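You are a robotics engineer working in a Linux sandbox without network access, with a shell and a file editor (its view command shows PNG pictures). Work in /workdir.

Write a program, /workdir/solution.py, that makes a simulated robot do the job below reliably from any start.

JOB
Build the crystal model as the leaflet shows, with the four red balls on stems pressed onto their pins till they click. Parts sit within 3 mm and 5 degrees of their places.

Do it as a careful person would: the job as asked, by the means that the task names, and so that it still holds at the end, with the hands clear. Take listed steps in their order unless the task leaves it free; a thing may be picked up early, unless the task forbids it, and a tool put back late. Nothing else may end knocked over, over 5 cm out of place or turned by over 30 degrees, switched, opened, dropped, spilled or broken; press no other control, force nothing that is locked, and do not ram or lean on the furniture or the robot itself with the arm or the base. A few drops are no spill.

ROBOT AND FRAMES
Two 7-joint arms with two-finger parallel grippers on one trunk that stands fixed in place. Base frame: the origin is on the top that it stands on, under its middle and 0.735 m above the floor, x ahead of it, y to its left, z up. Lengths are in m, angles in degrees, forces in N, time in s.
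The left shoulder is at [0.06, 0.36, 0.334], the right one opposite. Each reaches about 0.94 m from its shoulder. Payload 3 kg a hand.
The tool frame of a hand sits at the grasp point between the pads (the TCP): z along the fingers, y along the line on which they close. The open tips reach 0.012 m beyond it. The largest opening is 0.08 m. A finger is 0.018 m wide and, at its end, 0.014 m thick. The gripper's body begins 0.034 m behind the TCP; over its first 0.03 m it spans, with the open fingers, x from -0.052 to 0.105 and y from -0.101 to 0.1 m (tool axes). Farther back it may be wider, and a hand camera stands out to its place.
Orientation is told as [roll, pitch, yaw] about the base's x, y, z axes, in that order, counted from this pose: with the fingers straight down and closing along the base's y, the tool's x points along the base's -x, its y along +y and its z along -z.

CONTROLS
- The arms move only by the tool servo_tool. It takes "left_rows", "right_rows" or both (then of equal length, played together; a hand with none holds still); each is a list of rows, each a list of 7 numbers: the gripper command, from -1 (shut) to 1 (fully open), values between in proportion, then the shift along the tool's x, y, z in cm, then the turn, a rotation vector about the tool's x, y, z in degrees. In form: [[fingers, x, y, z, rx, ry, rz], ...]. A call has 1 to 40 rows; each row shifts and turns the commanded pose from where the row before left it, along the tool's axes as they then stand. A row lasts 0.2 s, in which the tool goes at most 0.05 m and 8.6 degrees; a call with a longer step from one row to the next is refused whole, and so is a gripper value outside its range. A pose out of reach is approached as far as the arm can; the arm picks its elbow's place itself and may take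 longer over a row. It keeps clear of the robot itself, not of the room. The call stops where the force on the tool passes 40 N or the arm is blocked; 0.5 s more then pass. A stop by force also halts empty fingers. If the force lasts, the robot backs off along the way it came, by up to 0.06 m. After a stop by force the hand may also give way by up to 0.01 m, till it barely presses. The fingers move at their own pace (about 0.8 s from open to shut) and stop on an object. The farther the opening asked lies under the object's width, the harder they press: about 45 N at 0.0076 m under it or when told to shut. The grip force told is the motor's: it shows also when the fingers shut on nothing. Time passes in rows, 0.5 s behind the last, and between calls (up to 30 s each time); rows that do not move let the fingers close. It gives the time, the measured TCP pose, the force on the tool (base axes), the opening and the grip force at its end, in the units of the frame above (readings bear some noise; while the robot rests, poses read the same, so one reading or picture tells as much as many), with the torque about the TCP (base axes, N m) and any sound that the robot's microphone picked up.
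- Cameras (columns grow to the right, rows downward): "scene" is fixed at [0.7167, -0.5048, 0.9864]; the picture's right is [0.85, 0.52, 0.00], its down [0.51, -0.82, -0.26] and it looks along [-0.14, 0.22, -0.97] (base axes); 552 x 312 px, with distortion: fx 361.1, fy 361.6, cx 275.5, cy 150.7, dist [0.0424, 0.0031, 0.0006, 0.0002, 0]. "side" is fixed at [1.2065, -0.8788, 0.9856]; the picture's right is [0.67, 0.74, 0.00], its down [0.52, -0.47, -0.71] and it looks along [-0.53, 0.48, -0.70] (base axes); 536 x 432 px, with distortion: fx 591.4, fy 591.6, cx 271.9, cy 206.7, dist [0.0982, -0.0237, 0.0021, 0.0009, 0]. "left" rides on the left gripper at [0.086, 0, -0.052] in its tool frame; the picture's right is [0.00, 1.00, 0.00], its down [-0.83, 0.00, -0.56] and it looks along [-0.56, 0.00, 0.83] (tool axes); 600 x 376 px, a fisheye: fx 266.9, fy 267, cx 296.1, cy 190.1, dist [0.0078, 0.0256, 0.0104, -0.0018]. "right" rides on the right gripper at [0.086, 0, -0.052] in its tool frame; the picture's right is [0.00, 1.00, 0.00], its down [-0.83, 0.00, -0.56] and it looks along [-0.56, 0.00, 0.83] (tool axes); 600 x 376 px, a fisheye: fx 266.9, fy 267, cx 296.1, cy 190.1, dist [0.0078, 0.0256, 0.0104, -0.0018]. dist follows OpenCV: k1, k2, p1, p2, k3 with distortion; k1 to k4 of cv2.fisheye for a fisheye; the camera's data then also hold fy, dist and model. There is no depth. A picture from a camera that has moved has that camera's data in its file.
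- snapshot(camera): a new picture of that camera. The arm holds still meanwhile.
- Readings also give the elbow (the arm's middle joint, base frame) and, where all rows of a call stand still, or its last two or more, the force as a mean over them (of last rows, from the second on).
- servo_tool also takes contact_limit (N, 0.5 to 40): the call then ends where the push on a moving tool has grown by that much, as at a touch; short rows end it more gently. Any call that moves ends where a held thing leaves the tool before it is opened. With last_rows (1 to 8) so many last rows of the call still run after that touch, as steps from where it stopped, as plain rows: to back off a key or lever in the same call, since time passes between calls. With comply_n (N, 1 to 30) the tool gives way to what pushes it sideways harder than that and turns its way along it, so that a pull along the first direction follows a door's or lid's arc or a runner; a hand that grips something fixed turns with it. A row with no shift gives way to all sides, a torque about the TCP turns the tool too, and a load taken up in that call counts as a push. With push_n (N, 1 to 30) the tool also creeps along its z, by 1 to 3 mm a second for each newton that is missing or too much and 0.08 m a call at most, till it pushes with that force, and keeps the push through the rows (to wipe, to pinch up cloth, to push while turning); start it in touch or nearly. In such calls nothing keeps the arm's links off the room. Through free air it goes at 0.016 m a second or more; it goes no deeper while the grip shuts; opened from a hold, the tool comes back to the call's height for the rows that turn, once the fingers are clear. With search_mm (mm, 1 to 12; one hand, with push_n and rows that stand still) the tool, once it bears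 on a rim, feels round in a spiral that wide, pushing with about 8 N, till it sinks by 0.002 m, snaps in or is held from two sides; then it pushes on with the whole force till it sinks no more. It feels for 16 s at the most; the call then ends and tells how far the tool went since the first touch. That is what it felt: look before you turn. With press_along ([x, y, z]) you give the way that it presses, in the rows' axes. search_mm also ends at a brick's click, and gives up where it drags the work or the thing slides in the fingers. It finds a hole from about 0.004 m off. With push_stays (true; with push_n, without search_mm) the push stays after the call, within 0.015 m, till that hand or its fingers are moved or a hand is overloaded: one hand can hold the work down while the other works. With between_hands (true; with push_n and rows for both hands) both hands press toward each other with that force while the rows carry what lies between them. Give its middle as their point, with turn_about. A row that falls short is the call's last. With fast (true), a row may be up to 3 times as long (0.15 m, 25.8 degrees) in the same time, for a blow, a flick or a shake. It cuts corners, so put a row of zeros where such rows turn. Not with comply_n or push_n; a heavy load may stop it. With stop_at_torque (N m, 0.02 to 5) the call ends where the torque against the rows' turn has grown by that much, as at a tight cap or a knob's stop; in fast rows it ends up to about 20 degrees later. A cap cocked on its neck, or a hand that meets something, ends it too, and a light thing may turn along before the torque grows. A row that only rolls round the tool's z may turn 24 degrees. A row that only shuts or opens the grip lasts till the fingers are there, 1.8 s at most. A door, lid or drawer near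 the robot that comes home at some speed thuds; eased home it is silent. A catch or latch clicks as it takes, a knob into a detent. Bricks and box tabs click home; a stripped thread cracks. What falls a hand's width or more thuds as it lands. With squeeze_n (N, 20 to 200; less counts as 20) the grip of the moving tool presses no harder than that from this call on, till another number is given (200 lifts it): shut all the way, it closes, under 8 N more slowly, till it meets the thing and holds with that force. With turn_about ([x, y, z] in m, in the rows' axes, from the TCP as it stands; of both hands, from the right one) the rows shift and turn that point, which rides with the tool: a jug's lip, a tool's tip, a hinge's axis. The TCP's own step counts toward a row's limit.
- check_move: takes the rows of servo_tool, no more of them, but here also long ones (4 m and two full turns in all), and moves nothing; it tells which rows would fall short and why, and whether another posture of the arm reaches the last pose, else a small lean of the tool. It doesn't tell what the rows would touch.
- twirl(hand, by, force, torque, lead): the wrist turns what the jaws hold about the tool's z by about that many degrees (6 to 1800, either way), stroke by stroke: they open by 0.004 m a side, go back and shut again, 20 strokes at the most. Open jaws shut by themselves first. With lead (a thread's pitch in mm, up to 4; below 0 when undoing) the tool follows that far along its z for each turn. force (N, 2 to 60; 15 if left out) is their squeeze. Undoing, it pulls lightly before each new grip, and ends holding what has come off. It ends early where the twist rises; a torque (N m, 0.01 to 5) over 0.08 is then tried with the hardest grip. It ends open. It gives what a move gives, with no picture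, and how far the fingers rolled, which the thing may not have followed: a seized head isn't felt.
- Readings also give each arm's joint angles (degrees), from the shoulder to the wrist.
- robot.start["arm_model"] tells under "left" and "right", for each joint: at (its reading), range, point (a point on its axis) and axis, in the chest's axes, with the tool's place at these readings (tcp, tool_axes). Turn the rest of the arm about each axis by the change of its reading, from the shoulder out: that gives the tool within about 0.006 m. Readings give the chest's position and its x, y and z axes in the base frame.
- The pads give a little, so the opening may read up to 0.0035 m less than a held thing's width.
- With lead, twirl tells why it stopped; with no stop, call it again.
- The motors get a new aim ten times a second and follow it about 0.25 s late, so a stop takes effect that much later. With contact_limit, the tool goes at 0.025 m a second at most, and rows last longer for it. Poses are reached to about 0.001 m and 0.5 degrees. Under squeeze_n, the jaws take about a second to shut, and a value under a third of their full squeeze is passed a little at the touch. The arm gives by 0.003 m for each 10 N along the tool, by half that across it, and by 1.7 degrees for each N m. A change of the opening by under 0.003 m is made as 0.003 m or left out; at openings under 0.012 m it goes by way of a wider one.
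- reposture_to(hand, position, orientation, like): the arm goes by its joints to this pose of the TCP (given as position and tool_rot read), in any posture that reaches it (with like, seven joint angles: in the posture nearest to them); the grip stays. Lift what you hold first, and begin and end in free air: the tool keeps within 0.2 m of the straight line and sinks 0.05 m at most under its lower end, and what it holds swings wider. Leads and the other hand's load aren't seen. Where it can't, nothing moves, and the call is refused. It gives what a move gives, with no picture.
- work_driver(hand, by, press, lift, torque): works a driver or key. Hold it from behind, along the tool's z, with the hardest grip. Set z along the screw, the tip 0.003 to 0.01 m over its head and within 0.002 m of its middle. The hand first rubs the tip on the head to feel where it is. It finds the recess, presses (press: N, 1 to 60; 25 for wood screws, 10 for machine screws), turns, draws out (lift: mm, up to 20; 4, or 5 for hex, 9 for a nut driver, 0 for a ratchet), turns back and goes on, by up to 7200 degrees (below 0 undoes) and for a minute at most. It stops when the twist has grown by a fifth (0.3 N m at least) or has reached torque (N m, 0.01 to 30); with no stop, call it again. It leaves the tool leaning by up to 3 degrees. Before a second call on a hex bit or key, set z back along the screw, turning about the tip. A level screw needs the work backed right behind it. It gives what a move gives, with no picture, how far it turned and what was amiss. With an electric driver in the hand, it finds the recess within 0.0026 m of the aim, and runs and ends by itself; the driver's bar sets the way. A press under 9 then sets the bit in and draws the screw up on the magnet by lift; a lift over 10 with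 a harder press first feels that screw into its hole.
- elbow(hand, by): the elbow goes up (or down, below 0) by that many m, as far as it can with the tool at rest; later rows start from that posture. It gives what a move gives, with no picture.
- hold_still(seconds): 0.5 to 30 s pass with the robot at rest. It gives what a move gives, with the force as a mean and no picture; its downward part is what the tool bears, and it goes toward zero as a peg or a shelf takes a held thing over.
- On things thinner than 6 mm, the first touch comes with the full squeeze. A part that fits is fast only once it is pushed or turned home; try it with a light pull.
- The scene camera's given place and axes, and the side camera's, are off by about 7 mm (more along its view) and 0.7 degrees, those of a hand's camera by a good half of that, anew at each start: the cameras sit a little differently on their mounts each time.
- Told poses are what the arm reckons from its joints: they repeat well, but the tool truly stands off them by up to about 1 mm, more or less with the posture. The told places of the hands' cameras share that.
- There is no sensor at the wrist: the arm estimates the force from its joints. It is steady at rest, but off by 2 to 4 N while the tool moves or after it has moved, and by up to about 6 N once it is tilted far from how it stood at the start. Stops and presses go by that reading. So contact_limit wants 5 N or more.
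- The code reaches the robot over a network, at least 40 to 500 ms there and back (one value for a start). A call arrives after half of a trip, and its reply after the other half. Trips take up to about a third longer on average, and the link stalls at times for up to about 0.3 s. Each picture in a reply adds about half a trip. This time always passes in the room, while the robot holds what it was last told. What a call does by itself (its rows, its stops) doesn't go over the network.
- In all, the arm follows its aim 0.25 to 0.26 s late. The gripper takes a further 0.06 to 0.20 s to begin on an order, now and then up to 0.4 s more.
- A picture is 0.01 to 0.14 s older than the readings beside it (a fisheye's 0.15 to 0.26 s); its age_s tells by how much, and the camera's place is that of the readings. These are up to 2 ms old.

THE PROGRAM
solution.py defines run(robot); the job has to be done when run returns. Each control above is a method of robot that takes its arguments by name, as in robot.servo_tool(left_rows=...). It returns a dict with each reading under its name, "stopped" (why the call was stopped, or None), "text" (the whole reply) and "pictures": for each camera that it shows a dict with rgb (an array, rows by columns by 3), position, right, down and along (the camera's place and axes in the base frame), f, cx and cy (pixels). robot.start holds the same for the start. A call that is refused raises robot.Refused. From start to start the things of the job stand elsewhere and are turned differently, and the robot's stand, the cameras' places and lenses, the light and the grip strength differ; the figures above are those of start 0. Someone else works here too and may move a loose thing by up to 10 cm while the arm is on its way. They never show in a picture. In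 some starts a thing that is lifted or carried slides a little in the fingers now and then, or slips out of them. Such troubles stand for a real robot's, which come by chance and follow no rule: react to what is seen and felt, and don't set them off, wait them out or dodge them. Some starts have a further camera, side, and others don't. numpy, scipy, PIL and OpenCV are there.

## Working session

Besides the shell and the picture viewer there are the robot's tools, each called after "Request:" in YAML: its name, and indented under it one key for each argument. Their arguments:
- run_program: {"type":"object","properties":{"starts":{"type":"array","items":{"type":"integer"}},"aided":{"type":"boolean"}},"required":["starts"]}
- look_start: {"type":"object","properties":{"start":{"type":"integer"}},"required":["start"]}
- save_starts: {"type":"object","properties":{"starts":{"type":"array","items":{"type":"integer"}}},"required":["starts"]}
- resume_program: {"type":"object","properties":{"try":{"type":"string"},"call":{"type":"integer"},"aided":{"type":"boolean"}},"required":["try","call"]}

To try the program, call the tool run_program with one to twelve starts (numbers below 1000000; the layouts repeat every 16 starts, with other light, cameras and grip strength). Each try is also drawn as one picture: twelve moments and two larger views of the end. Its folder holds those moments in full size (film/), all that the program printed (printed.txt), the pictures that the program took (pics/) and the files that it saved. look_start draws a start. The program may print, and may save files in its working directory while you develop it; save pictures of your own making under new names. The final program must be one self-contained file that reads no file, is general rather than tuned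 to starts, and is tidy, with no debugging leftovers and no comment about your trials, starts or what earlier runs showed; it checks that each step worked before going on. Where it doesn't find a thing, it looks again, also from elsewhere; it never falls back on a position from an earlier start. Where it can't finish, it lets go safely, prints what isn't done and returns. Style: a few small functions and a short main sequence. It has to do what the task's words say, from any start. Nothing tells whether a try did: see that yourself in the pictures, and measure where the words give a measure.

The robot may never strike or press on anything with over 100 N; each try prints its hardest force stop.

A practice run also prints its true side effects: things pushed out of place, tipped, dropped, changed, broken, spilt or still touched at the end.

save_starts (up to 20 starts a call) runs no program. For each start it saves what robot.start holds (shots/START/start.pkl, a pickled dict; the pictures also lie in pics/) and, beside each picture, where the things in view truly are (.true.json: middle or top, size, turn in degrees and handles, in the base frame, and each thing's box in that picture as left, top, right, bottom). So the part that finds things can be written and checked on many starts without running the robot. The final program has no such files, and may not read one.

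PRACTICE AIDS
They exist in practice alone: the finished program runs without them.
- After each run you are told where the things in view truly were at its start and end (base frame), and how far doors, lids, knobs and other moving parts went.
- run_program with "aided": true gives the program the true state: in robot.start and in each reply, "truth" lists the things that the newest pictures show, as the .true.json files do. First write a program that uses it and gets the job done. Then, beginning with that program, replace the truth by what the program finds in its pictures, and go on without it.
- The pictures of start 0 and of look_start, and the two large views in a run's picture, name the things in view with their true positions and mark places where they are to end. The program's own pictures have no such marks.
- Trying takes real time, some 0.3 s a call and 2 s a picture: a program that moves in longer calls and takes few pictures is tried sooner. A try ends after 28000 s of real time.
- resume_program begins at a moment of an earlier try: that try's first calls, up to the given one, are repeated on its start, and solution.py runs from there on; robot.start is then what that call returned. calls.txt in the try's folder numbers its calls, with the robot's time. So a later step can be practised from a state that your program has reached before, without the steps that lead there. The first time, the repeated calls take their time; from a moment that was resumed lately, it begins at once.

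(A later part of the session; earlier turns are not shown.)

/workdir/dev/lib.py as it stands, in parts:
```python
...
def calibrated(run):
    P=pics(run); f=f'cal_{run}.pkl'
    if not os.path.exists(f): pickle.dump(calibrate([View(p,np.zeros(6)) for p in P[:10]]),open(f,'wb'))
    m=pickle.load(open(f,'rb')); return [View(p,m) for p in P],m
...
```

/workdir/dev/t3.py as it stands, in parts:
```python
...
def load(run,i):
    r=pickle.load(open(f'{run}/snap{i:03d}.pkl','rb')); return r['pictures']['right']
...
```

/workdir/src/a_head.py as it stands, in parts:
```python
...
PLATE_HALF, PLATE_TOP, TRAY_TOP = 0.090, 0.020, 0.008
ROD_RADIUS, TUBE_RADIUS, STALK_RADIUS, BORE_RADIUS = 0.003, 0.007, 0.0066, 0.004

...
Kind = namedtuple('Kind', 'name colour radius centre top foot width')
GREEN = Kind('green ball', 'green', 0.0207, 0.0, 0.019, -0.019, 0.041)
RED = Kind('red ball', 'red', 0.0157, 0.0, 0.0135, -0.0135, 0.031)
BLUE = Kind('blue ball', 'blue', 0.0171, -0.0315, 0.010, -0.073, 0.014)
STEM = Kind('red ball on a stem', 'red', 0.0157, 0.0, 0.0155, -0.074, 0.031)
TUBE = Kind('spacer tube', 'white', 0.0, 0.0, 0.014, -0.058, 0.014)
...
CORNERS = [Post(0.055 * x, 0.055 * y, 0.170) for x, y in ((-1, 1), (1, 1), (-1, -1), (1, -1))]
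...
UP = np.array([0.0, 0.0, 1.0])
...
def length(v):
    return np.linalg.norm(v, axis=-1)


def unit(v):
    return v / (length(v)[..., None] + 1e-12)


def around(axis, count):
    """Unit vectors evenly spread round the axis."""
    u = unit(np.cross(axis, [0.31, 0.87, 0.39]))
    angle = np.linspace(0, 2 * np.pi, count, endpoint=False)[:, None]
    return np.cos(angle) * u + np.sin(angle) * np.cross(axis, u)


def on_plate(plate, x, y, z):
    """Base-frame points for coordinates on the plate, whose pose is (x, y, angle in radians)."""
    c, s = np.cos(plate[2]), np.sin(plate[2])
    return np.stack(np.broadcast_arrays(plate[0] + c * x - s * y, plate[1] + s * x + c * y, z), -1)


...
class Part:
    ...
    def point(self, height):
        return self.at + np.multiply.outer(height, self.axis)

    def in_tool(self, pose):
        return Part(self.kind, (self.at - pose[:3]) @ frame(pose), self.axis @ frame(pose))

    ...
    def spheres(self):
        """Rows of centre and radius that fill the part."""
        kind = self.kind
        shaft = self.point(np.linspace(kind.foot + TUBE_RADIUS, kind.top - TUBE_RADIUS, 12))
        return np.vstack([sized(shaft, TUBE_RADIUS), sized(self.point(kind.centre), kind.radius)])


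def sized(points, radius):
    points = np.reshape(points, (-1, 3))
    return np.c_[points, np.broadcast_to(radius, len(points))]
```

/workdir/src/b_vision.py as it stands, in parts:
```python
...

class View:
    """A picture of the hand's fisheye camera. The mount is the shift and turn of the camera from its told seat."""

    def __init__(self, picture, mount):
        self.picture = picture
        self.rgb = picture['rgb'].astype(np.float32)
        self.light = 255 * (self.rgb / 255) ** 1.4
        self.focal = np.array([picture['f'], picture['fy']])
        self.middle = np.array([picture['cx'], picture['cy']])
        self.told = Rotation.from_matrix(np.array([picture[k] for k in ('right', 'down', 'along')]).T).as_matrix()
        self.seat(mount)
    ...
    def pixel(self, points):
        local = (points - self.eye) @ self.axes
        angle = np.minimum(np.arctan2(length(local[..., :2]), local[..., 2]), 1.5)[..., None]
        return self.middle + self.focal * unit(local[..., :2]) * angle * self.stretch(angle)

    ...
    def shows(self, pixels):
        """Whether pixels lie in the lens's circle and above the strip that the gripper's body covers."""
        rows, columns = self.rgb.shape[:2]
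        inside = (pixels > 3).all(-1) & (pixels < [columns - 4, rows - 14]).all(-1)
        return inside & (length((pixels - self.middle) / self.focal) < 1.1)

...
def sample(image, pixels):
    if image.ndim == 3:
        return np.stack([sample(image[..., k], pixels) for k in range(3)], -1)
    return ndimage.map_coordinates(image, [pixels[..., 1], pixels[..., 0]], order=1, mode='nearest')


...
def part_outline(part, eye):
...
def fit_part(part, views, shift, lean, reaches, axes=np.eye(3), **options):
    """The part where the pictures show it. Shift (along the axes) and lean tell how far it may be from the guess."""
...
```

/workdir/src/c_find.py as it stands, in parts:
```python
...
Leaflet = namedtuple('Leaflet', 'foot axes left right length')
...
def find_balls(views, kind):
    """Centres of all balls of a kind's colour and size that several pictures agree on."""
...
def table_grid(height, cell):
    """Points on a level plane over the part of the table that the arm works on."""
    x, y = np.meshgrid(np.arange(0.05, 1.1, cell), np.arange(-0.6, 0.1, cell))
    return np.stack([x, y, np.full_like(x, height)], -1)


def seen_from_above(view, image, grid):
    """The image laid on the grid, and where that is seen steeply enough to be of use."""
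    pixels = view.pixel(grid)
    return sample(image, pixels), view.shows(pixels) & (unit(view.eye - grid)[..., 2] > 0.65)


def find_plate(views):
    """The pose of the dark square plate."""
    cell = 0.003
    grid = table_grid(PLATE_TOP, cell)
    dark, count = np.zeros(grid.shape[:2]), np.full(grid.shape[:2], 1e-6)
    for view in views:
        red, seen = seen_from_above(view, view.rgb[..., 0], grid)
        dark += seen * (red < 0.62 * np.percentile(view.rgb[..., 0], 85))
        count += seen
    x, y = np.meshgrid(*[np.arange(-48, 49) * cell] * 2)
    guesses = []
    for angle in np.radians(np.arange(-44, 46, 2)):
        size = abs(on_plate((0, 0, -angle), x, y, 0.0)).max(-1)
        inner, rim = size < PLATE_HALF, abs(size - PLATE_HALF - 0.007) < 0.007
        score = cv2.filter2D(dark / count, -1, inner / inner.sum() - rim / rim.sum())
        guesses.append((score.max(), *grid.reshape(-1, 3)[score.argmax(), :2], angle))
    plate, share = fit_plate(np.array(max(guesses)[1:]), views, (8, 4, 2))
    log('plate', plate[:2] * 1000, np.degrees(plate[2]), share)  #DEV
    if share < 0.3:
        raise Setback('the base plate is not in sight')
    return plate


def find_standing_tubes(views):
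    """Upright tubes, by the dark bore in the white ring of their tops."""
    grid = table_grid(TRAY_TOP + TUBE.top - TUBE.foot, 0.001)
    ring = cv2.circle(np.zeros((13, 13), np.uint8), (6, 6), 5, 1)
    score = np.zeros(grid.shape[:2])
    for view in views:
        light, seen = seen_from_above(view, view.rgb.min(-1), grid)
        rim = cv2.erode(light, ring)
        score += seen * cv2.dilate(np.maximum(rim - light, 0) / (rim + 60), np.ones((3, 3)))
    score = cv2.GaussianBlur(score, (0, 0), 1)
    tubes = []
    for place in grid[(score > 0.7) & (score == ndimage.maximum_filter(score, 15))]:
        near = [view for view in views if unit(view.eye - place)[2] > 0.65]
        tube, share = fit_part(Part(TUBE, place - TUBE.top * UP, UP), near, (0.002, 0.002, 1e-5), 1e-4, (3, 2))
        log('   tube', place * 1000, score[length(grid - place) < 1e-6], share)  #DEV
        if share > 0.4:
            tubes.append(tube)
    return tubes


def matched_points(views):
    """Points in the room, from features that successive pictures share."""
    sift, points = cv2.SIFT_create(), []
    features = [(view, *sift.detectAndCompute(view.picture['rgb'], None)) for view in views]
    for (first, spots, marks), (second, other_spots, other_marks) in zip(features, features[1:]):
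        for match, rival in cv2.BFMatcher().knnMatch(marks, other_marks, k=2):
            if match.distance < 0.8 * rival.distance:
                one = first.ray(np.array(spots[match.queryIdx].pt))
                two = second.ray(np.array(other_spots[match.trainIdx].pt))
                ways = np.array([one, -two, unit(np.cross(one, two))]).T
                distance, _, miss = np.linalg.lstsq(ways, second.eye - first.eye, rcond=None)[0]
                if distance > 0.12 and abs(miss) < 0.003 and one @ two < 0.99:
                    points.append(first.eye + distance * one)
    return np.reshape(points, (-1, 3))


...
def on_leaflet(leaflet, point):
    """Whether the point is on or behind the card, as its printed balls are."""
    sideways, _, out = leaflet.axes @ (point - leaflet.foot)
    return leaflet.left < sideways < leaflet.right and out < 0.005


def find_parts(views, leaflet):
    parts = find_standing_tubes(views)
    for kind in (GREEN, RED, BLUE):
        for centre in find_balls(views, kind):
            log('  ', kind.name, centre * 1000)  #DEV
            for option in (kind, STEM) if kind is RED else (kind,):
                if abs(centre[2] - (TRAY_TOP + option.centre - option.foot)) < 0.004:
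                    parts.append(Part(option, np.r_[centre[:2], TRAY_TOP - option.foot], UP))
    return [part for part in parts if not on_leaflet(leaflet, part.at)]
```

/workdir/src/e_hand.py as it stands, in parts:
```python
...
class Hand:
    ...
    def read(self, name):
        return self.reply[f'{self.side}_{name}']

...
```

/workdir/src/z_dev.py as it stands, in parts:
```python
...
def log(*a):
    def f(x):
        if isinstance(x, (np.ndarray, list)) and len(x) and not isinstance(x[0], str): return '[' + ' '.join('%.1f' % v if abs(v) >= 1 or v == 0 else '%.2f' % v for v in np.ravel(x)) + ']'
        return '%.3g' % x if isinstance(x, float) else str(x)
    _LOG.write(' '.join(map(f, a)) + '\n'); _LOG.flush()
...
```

View /workdir/tmp/m.png

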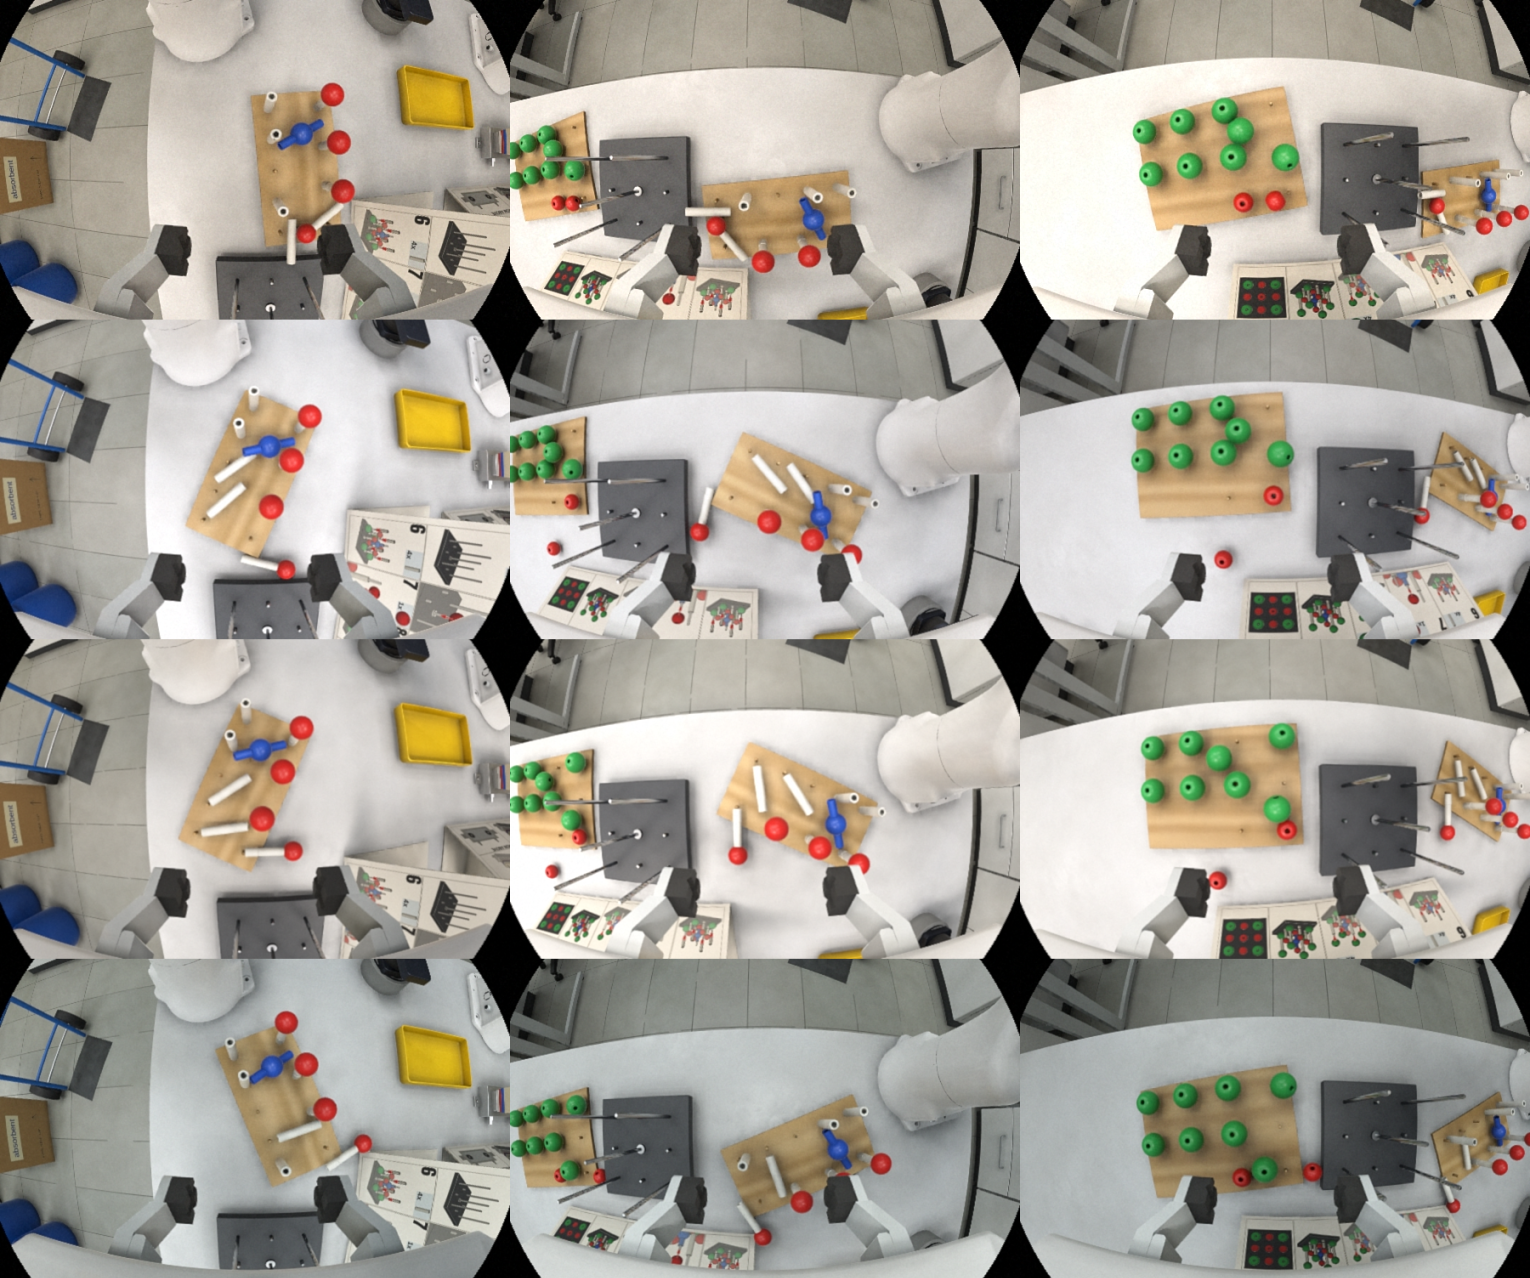

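```bash
cd /workdir; python3 - <<'E'
p='src/a_head.py'; s=open(p).read()
s=s.replace("'green', 0.0207,","'green', 0.0208,").replace("'red', 0.0157,","'red', 0.01585,")
s=s.replace("ROD_RADIUS, TUBE_RADIUS, STALK_RADIUS, BORE_RADIUS = 0.003, 0.007,","ROD_RADIUS, TUBE_RADIUS, STALK_RADIUS, BORE_RADIUS = 0.003, 0.00695,")
s=s.replace('''    def in_tool(self, pose):''','''    def middle(self):
        return self.point((self.kind.top + self.kind.foot) / 2)

    def flipped(self):
        """The same part, described from its other end."""
        return Part(self.kind, self.point(self.kind.top + self.kind.foot), -self.axis)

    def in_tool(self, pose):''')
s=s.replace('''def on_plate(plate''','''def all_ways(count):
    """Unit vectors evenly spread over the sphere."""
    z, angle = np.linspace(-1, 1, count), np.arange(count) * np.pi * (3 - np.sqrt(5))
    return np.c_[np.sqrt(1 - z ** 2) * np.cos(angle), np.sqrt(1 - z ** 2) * np.sin(angle), z]


def on_plate(plate''')
s=s.replace('''        return np.vstack([sized(shaft, TUBE_RADIUS), sized(self.point(kind.centre), kind.radius)])
''','''        return np.vstack([sized(shaft, TUBE_RADIUS), sized(self.point(kind.centre), kind.radius)])

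    def overlaps(self, other):
        mine, theirs = self.spheres(), other.spheres()
        return (length(mine[:, None, :3] - theirs[:, :3]) < 0.6 * (mine[:, 3:] + theirs[:, 3])).any()
''')
open(p,'w').write(s)

p='src/c_find.py'; s=open(p).read()
s=s.replace('''def matched_points(views):''','''def find_lying_tubes(views):
    """Tubes on their sides, as bars that are whiter than what lies on both sides of them. The clearest come first."""
    x, y = np.meshgrid(*[np.arange(-20, 21) * 0.002] * 2)
    guesses = []
    for height in TUBE_RADIUS + np.array([0, TRAY_TOP, 2 * TRAY_TOP]):
        grid = table_grid(height, 0.002)
        lights, seen = np.swapaxes([seen_from_above(view, view.rgb[..., 2], grid) for view in views], 0, 1)
        white = np.log((lights * seen).sum(0) / (seen.sum(0) + 1e-6) + 40)
        for angle in np.radians(np.arange(0, 180, 6)):
            along, across, _ = np.moveaxis(on_plate((0, 0, -angle), x, y, 0.0), -1, 0)
            strips = [(abs(along - a) < 0.011) & (abs(across - b) < 0.002) for a in (-0.024, 0, 0.024) for b in (0, -0.01, 0.01)]
            means = np.reshape([cv2.filter2D(white, -1, strip / strip.sum()) for strip in strips], (3, 3, *white.shape))
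            score = np.clip(means[:, 0] - means[:, 1:].max(1), -0.1, 0.12).mean(0) * (cv2.erode(seen.sum(0), x * 0 + 1) > 1)
            score += 0.02 * (means[:, 0] - means[:, 1:].max(1)).min(0) * (score > 0)
            axis = on_plate((0, 0, angle), 1, 0, 0.0)
            for row, column in np.argwhere((score > 0.04) & (score == ndimage.maximum_filter(score, 21))):
                guesses.append((score[row, column], Part(TUBE, grid[row, column] - (TUBE.top + TUBE.foot) / 2 * axis, axis)))
    tried, tubes = [], []
    for score, guess in sorted(guesses, key=lambda guess: -guess[0])[:60]:
        if all(length(guess.middle() - other) > 0.006 for other in tried):
            tried.append(guess.middle())
            near = [view for view in views if unit(view.eye - guess.at)[2] > 0.65]
            tubes.append(fit_part(guess, near, 0.005, 0.1, (6, 4, 3, 2)))
            log('   lying', score, tubes[-1][0].middle() * 1000, tubes[-1][0].axis, tubes[-1][1])  #DEV
    return [tube for tube, share in sorted(tubes, key=lambda fit: -fit[1]) if share > 0.45]


def standing_out(view, colour, points, flanks):
    """By how much the points show more of the colour than all of their flanks do."""
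    image, pixels = view.rgb @ SHADES[colour], view.pixel(points)
    outside = sample(image, view.pixel(points + flanks)).max(0)
    return np.clip((sample(image, pixels) - outside) / (abs(outside) + 40), 0, 0.4), view.shows(pixels)


def axis_scores(view, kind, centre, axes):
    """How well a picture supports each axis for the part with that ball: by its dark bore, or by its shaft."""
    sight = unit(view.eye - centre)
    facing = axes @ sight
    if kind in (GREEN, RED):
        ends = centre + kind.top * np.sign(facing)[:, None] * axes
        contrast, seen = standing_out(view, 'dark', ends, 0.006 * around(sight, 4)[:, None])
        return seen * np.clip(2.5 * abs(facing) - 0.8, 0, 1) * (contrast - 0.08)
    heights = np.linspace(-0.025, -0.07, 6) if kind is STEM else np.array([-0.038, -0.03, -0.022, 0.022, 0.03, 0.038])
    side = 0.01 * unit(np.cross(axes, sight))
    contrast, seen = standing_out(view, 'blue' if kind is BLUE else 'white', centre + heights[:, None, None] * axes,
                                  np.array([side, -side])[:, None])
    return (seen * np.minimum(contrast, 0.2)).mean(0) * (abs(facing) < 0.9)


def find_axis(views, kind, centre):
    """The part with that ball, turned the way that the pictures support best, and that support."""
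    axes = all_ways(3000)
    axes = axes[centre[2] + (kind.foot - kind.centre) * axes[:, 2] > -0.003]
    scores = sum(axis_scores(view, kind, centre, axes) for view in views)
    axis = axes[scores.argmax()]
    return fit_part(Part(kind, centre - kind.centre * axis, axis), views, 0.001, 0.1, (4, 3, 2))[0], scores.max()


def matched_points(views):''')
s=s[:s.index("def find_parts(")]+'''def identify(views, kind, centre):
    """The part that a ball belongs to. One that stands on a level top is set exactly upright."""
    near = [view for view in views if length(view.eye - centre) < 0.45]
    long_kind = {RED: STEM, BLUE: BLUE}.get(kind)
    if long_kind and centre[2] > long_kind.centre - long_kind.foot - 0.003:
        part = Part(long_kind, centre - long_kind.centre * UP, UP)
    else:
        part, support = find_axis(near, kind, centre)
        if kind is RED:
            stem, rival = find_axis(near, STEM, centre)
            log('     red', support, rival)  #DEV
            part = stem if rival > max(2 * support, 0.15) else part
        part = part.flipped() if part.axis[2] < 0 and part.kind is not STEM else part
    log('  ', part.kind.name, centre * 1000, part.axis)  #DEV
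    for top in (0, TRAY_TOP):
        if part.axis[2] > 0.97 and abs(part.point(part.kind.foot)[2] - top) < 0.003:
            return Part(part.kind, np.r_[centre[:2], top - part.kind.foot], UP)
    return part


def find_parts(views, leaflet, built):
    """All loose parts in sight, standing or fallen."""
    parts = list(built)

    def keep(candidates, most=99):
        for part in candidates:
            known = sum(other.kind is part.kind for other in parts)
            if known < most and not on_leaflet(leaflet, part.middle()) and not any(map(part.overlaps, parts)):
                parts.append(part)

    for kind in (GREEN, RED, BLUE):
        keep(identify(views, kind, centre) for centre in find_balls(views, kind) if not on_leaflet(leaflet, centre)
             and all(length(centre - part.point(part.kind.centre)) > 0.012 for part in built))
    keep(find_standing_tubes(views))
    if sum(part.kind is TUBE for part in parts) < len(CORNERS):
        keep(find_lying_tubes(views), len(CORNERS))
    return parts[len(built):]


'''
open(p,'w').write(s)
p='src/b_vision.py'; s=open(p).read()
s=s.replace('''

class View:''','''# Channel mixes that tell a bore or a shaft from what lies beside it.
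SHADES = {'dark': (-0.5, -0.5, 0), 'blue': (-0.5, -0.5, 1), 'white': (0, 0, 1)}


class View:''',1)
open(p,'w').write(s)
E
cat > dev/t6.py <<'E'
exec(open('/workdir/dev/lib.py').read())
ims=[]
for s in sys.argv[1:]:
    run=f'012_start{s}'; V,m=calibrated(run); V=V[-10:]; print('=====',s); t=time.time()
    P,L,pp=pickle.load(open(f'/workdir/runs/{run}/scene.pkl','rb')); L=Leaflet(*L)
    parts=find_parts(V,L,[]); print(len(parts),'t',time.time()-t)
    pickle.dump((P,tuple(L),[(p.kind.name,p.at,p.axis) for p in parts],pp),open(f'fallen{s}.pkl','wb'))
    row=[]
    for v in (V[4],V[6]):
        im=cv2.resize(v.picture['rgb'][...,::-1],None,fx=2,fy=2,interpolation=cv2.INTER_CUBIC)
        for p in parts:
            if p.axis[2]<0.999:
                for pts,_,seen,_ in part_outline(p,v.eye):
                    for q in v.pixel(pts)[seen]: cv2.circle(im,tuple(np.round((q*2+.5)*8).astype(int).tolist()),8,(255,0,255),-1,cv2.LINE_AA,3)
        row.append(im[220:680,330:930] if v is V[4] else im[180:640,220:820])
    ims.append(np.hstack(row))
cv2.imwrite('m.png',np.vstack(ims))
E
python3 dev/t6.py 40 41 | grep -v -E '^   tube|\[(-?0.0[0-9]* ){2}1.0+\]|\[0.0 0.0 1.0\]' | awk '!/lying/ || $NF>0.33' | cut -c1-100
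```

```text
calib 97 14 [-0.63 2.7 2.9] [-0.20 0.09 0.19] 0.593
===== 40
   green ball [767.4 -314.2 27.9] [0.63 -0.75 0.17]
   green ball [699.6 -273.9 28.4] [-0.31 0.61 0.73]
     red 0.818 0.3
   red ball [714.3 -207.7 23.5] [-0.86 -0.51 0.08]
     red 0.0567 1.27
   red ball on a stem [414.0 -186.1 22.9] [0.58 -0.80 0.12]
     red 1.6 0.308
   blue ball [260.3 -195.8 25.6] [0.47 -0.83 0.29]
   lying 0.13222441 [428.3 -207.7 18.7] [1.00 0.00 0.10] 0.672
   lying 0.13092504 [427.8 -207.5 17.6] [1.00 0.01 0.08] 0.679
   lying 0.12910955 [426.3 -208.3 20.9] [0.97 -0.03 0.24] 0.828
   lying 0.12641597 [389.7 -150.9 18.7] [-0.60 0.80 -0.05] 0.402
   lying 0.12627178 [385.7 -146.3 16.0] [-0.63 0.77 0.07] 0.399
   lying 0.12494415 [428.5 -207.7 18.6] [-1.00 -0.01 -0.09] 0.667
   lying 0.12485232 [436.9 -207.9 20.8] [-1.00 -0.01 -0.08] 0.556
   lying 0.12453854 [438.4 -207.4 17.8] [-0.99 0.00 -0.10] 0.498
   lying 0.12375192 [655.1 14.2 5.8] [-0.55 0.84 -0.00] 0.37
   lying 0.1237319 [661.2 -6.4 16.5] [-0.53 0.84 -0.10] 0.375
   lying 0.12365083 [382.4 -142.6 15.8] [-0.61 0.79 -0.05] 0.433
   lying 0.12356453 [646.6 -238.0 22.1] [0.01 1.00 -0.03] 0.411
   lying 0.12356405 [661.4 2.2 8.0] [-0.43 0.90 -0.10] 0.333
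   lying 0.12336144 [252.2 -189.3 16.8] [-0.35 0.94 0.00] 0.455
   lying 0.1231323 [419.8 -208.7 20.8] [1.00 0.04 0.02] 0.588
   lying 0.12287233 [442.6 -162.1 9.5] [-0.19 0.98 -0.09] 0.383
   lying 0.122712225 [249.7 -188.3 13.6] [-0.31 0.95 0.01] 0.457
   lying 0.12265309 [232.9 -188.9 12.4] [1.00 -0.05 0.05] 0.486
   lying 0.12263972 [239.8 -191.4 19.8] [0.99 -0.08 0.07] 0.517
   lying 0.1226327 [318.4 -176.0 10.8] [0.99 0.09 -0.08] 0.502
   lying 0.12257479 [360.2 -177.0 19.7] [1.00 0.06 0.02] 0.471
   lying 0.122537285 [322.9 -177.0 14.1] [0.99 0.09 -0.08] 0.493
   lying 0.12252622 [276.5 -188.3 20.4] [0.96 0.27 -0.07] 0.397
   lying 0.12247508 [281.2 -189.2 27.3] [0.98 0.21 -0.06] 0.475
   lying 0.12246594 [230.5 -187.5 8.9] [1.00 -0.04 0.04] 0.503
   lying 0.12241006 [440.1 -155.2 2.5] [-0.09 1.00 0.01] 0.399
   lying 0.12238733 [412.5 -207.6 14.1] [1.00 0.06 -0.06] 0.47
   lying 0.12126557 [254.1 -194.0 17.3] [-0.35 0.93 -0.06] 0.628
   lying 0.11980213 [350.0 -175.0 11.1] [1.00 0.06 -0.07] 0.433
   lying 0.119508095 [247.4 -191.3 8.4] [-0.32 0.95 -0.00] 0.57
   lying 0.11869474 [305.3 -176.5 11.4] [1.00 0.08 -0.04] 0.508
   lying 0.11842827 [273.7 -187.3 16.3] [0.95 0.28 -0.12] 0.375
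   lying 0.11817577 [314.7 -179.4 19.0] [1.00 0.08 -0.02] 0.5
19 t 58.310006618499756
calib 95 14 [2.3 -2.7 -0.62] [-0.04 0.46 -0.06] 0.42
===== 41
   green ball [701.4 -315.8 28.0] [-0.59 0.34 0.73]
     red 1.28 0.047
     red 0.00864 1.39
   red ball on a stem [437.7 -210.4 14.9] [0.24 0.97 0.03]
     red 1.92 0.376
   blue ball [243.2 -239.1 25.7] [0.36 -0.76 0.54]
   lying 0.1305893 [324.1 -305.1 14.3] [-0.66 0.75 -0.02] 0.693
   lying 0.1301912 [324.2 -305.2 14.5] [-0.66 0.75 -0.02] 0.707
   lying 0.1300717 [271.3 -290.7 13.9] [-0.59 0.81 -0.05] 0.738
   lying 0.12980303 [271.8 -290.8 14.8] [-0.59 0.80 -0.05] 0.734
   lying 0.12824135 [271.0 -290.5 13.5] [-0.59 0.81 -0.05] 0.715
   lying 0.12653005 [324.0 -305.1 14.2] [-0.66 0.75 -0.02] 0.688
   lying 0.1251821 [270.9 -290.4 13.4] [-0.60 0.80 -0.05] 0.685
   lying 0.12463077 [427.8 -249.8 9.8] [0.28 0.96 0.00] 0.429
   lying 0.124590635 [313.3 -292.8 14.0] [-0.66 0.75 -0.04] 0.482
   lying 0.1241855 [432.4 -240.5 12.4] [0.30 0.94 0.12] 0.464
   lying 0.123963505 [324.0 -305.2 14.1] [-0.66 0.75 -0.02] 0.695
   lying 0.12365612 [433.2 -234.6 19.6] [0.26 0.95 0.16] 0.393
   lying 0.12338437 [424.3 -259.2 10.1] [0.29 0.96 0.02] 0.461
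   lying 0.12331875 [669.8 -6.2 2.1] [-0.33 0.94 -0.13] 0.341
   lying 0.123170376 [667.4 -24.5 22.1] [-0.30 0.93 -0.20] 0.384
   lying 0.12299695 [263.8 -281.5 21.1] [-0.64 0.76 0.08] 0.417
   lying 0.12289364 [635.3 -17.5 16.3] [-0.53 0.84 -0.10] 0.349
   lying 0.122199975 [430.7 -247.0 22.3] [-0.05 0.99 -0.10] 0.346
   lying 0.12216999 [347.1 -277.0 7.8] [-0.89 0.45 0.04] 0.354
   lying 0.12069997 [229.8 -278.5 24.2] [0.93 0.35 -0.06] 0.338
   lying 0.11923502 [331.9 -313.3 15.2] [-0.66 0.75 0.01] 0.57
   lying 0.11908938 [245.0 -242.7 31.2] [-0.23 0.97 -0.06] 0.562
   lying 0.11901431 [261.8 -280.0 18.3] [-0.66 0.75 0.05] 0.365
   lying 0.11825108 [631.9 -10.3 14.3] [-0.44 0.90 -0.01] 0.395
   lying 0.117017284 [331.4 -313.1 15.0] [-0.67 0.74 -0.03] 0.56
   lying 0.113454886 [331.6 -313.2 15.0] [-0.66 0.75 -0.01] 0.551
19 t 52.972580432891846
```

View /workdir/tmp/m.png

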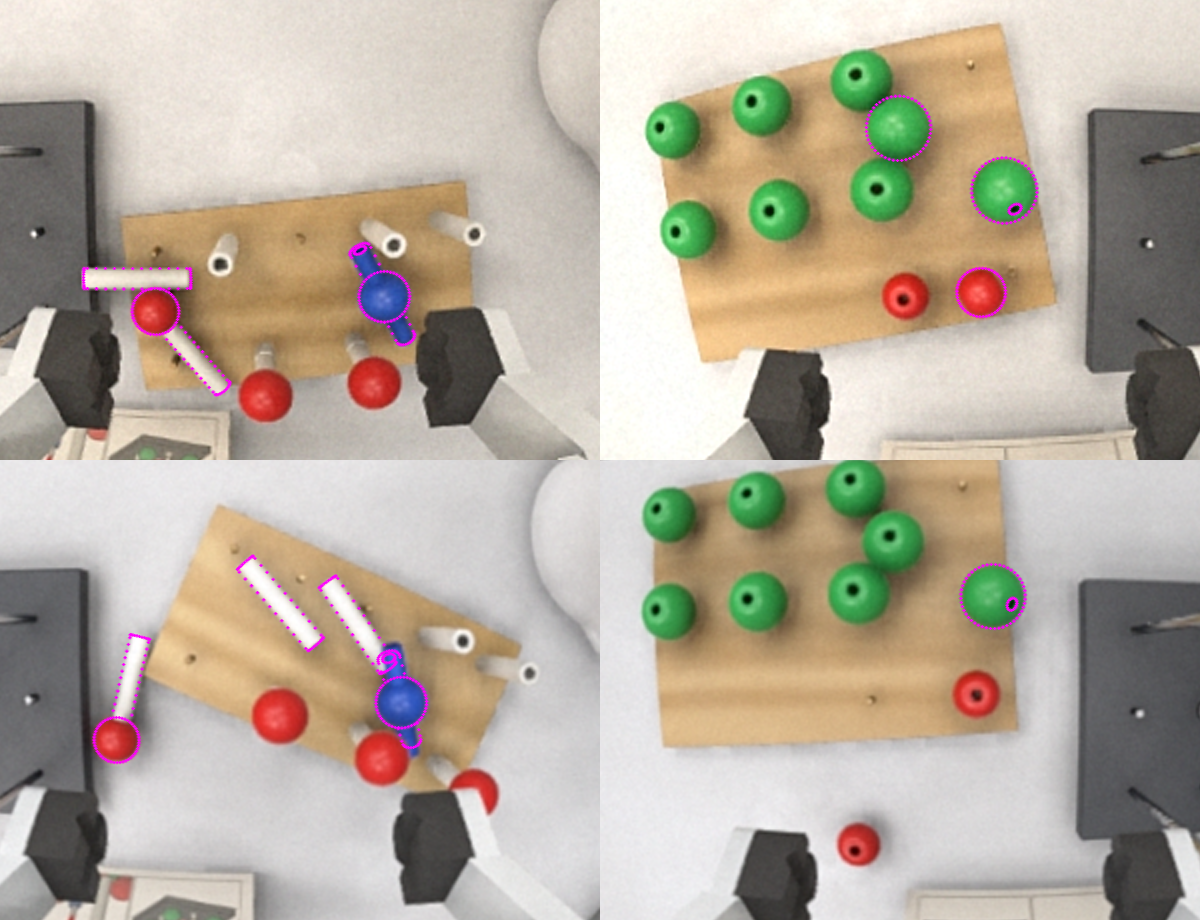

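```bash
cd /workdir; python3 - <<'E'
p='src/c_find.py'; s=open(p).read()
a=s.index("def find_lying_tubes"); b=s.index("def standing_out")
s=s[:a]+'''def find_lying_tubes(views):
    """Tubes on their sides, as bars that are whiter than what lies on both sides of them. The clearest come first."""
    x, y = np.meshgrid(*[np.arange(-20, 21) * 0.002] * 2)
    guesses, fits = [], []
    for height in TUBE_RADIUS + np.array([0, TRAY_TOP, 2 * TRAY_TOP]):
        grid = table_grid(height, 0.002)
        lights, seen = np.swapaxes([seen_from_above(view, view.rgb[..., 2], grid) for view in views], 0, 1)
        white, usable = np.log((lights * seen).sum(0) / (seen.sum(0) + 1e-6) + 40), ndimage.minimum_filter(seen.sum(0), 21) > 1
        for angle in np.radians(np.arange(0, 180, 6)):
            along, across, _ = np.moveaxis(on_plate((0, 0, -angle), x, y, 0.0), -1, 0)
            strips = [(abs(along - a) < 0.011) & (abs(across - b) < 0.002) for a in (-0.024, 0, 0.024) for b in (0, -0.01, 0.01)]
            means = np.reshape([cv2.filter2D(white, -1, strip / strip.sum()) for strip in strips], (3, 3, *white.shape))
            score = np.tanh(5 * (means[:, 0] - means[:, 1:].max(1))).mean(0) * usable
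            axis = on_plate((0, 0, angle), 1, 0, 0.0)
            for row, column in np.argwhere((score > 0.15) & (score == ndimage.maximum_filter(score, 21))):
                guesses.append((score[row, column], Part(TUBE, grid[row, column] - (TUBE.top + TUBE.foot) / 2 * axis, axis)))
    guesses.sort(key=lambda guess: -guess[0])
    while guesses and len(fits) < 16:
        guess = guesses[0][1]
        fits.append(fit_part(guess, looking_down_on(views, guess.at), 0.005, 0.1, (6, 4, 3, 2)))
        log('   lying', guesses[0][0], fits[-1][0].middle() * 1000, fits[-1][0].axis, fits[-1][1])  #DEV
        guesses = [other for other in guesses if length(other[1].middle()[:2] - guess.middle()[:2]) > 0.02]
    return [tube for tube, share in sorted(fits, key=lambda fit: -fit[1]) if share > 0.52]


'''+s[b:]
s=s.replace('''        near = [view for view in views if unit(view.eye - place)[2] > 0.65]
        tube, share = fit_part(Part(TUBE, place - TUBE.top * UP, UP), near, (0.002, 0.002, 1e-5), 1e-4, (3, 2))
''','''        tube, share = fit_part(Part(TUBE, place - TUBE.top * UP, UP), looking_down_on(views, place), (0.002, 0.002, 1e-5), 1e-4, (3, 2))
''')
s=s.replace('''def find_plate(views):''','''def looking_down_on(views, point):
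    return [view for view in views if unit(view.eye - point)[2] > 0.65] or views


def find_plate(views):''')
s=s.replace('''    axes = axes[centre[2] + (kind.foot - kind.centre) * axes[:, 2] > -0.003]
    scores = sum(axis_scores(view, kind, centre, axes) for view in views)
    axis = axes[scores.argmax()]
''','''    axes = axes[centre[2] + (kind.foot - kind.centre) * (axes[:, 2] if kind is STEM else abs(axes[:, 2])) > -0.002]
    scores = sum(axis_scores(view, kind, centre, axes) for view in views)
    best = axes[scores.argmax()]
    axis = unit(axes[(scores >= scores.max() - 0.15 * abs(scores.max())) & (axes @ best > 0.85)].mean(0))
''')
s=s.replace("    axes = axes[centre[2] + (kind.foot - kind.centre) * (axes[:, 2] if kind is STEM else abs(axes[:, 2])) > -0.002]\n","    if kind in (STEM, BLUE):\n        axes = axes[centre[2] + (kind.foot - kind.centre) * (axes[:, 2] if kind is STEM else abs(axes[:, 2])) > 0]\n")
s=s.replace("near = [view for view in views if length(view.eye - centre) < 0.45]","near = [view for view in views if length(view.eye - centre) < 0.45] or views")
open(p,'w').write(s)
E
python3 dev/t6.py 40 41 42 43 | grep -v -E '^   tube|\[(-?0.0[0-9]* ){2}-?1.0+\]|\[0.0 0.0 1.0\]' | awk '!/lying/ || $NF>0.48' | cut -c1-100; python3 -c "
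import cv2;i=cv2.imread('/workdir/tmp/m.png');cv2.imwrite('/workdir/tmp/m.png',i[920:])"
```

```text
===== 40
   green ball [767.4 -314.2 27.9] [0.63 -0.75 0.17]
   green ball [699.6 -273.9 28.4] [-0.30 0.61 0.73]
     red 0.818 0.3
   red ball [714.3 -207.7 23.5] [-0.86 -0.50 0.07]
     red 0.0567 1.27
   red ball on a stem [414.0 -186.1 22.9] [0.58 -0.80 0.12]
     red 1.6 0.308
   blue ball [260.3 -195.8 25.6] [0.47 -0.84 0.28]
   lying 0.9969096 [428.3 -207.7 18.7] [1.00 0.00 0.10] 0.672
   lying 0.7774356 [254.7 -194.0 18.0] [-0.37 0.93 -0.07] 0.615
   lying 0.6145552 [322.9 -177.0 14.1] [0.99 0.09 -0.08] 0.493
19 t 38.311636447906494
===== 41
   green ball [701.4 -315.8 28.0] [-0.59 0.34 0.73]
     red 1.28 0.0378
     red 0.00864 1.39
   red ball on a stem [437.7 -210.4 14.9] [0.24 0.97 0.03]
     red 1.92 0.376
   blue ball [243.2 -239.1 25.7] [0.27 -0.91 0.32]
   lying 0.9928457 [324.1 -305.1 14.3] [-0.66 0.75 -0.02] 0.698
   lying 0.9915018 [271.3 -290.7 13.9] [-0.59 0.81 -0.05] 0.738
   lying 0.5984616 [244.8 -243.1 28.3] [-0.24 0.95 -0.21] 0.579
19 t 35.42999243736267
calib 109 14 [0.66 0.72 1.6] [0.11 0.05 0.86] 0.646
===== 42
   green ball [799.4 -338.4 28.1] [-0.99 -0.16 0.01]
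   green ball [711.1 -258.8 27.7] [0.13 -0.89 0.44]
     red 0.0238 1.4
   red ball on a stem [379.7 -205.3 14.6] [-0.00 1.00 -0.01]
     red 1.92 0.408
     red 1.28 0.118
   blue ball [224.2 -253.7 25.0] [0.28 -0.91 0.29]
   lying 0.9905438 [343.1 -310.4 14.2] [-0.12 0.99 -0.01] 0.61
   lying 0.98888177 [283.1 -301.2 14.8] [-0.54 0.84 -0.03] 0.727
   lying 0.6945557 [225.8 -257.5 27.6] [-0.26 0.95 -0.20] 0.625
19 t 34.42125487327576
calib 112 15 [-1.4 3.7 -5.3] [-0.19 -0.07 0.23] 0.554
===== 43
   green ball [705.1 -319.3 28.0] [-0.60 0.31 0.74]
     red 2.23 0.258
   red ball [656.9 -180.4 14.2] [0.11 -0.66 0.75]
     red 1.6 0.257
   blue ball [220.3 -240.7 25.2] [0.58 -0.76 0.28]
   lying 0.98798496 [319.4 -197.1 14.4] [-0.32 0.95 -0.03] 0.603
   lying 0.895685 [368.3 -129.5 14.6] [-0.52 0.85 0.03] 0.533
   lying 0.72682977 [216.4 -240.3 21.0] [-0.51 0.85 -0.10] 0.564
   lying 0.6504947 [322.9 -206.8 15.1] [-0.31 0.95 0.07] 0.54
   lying 0.5433994 [260.3 -211.2 11.1] [0.93 0.36 -0.01] 0.482
18 t 32.79013276100159
```

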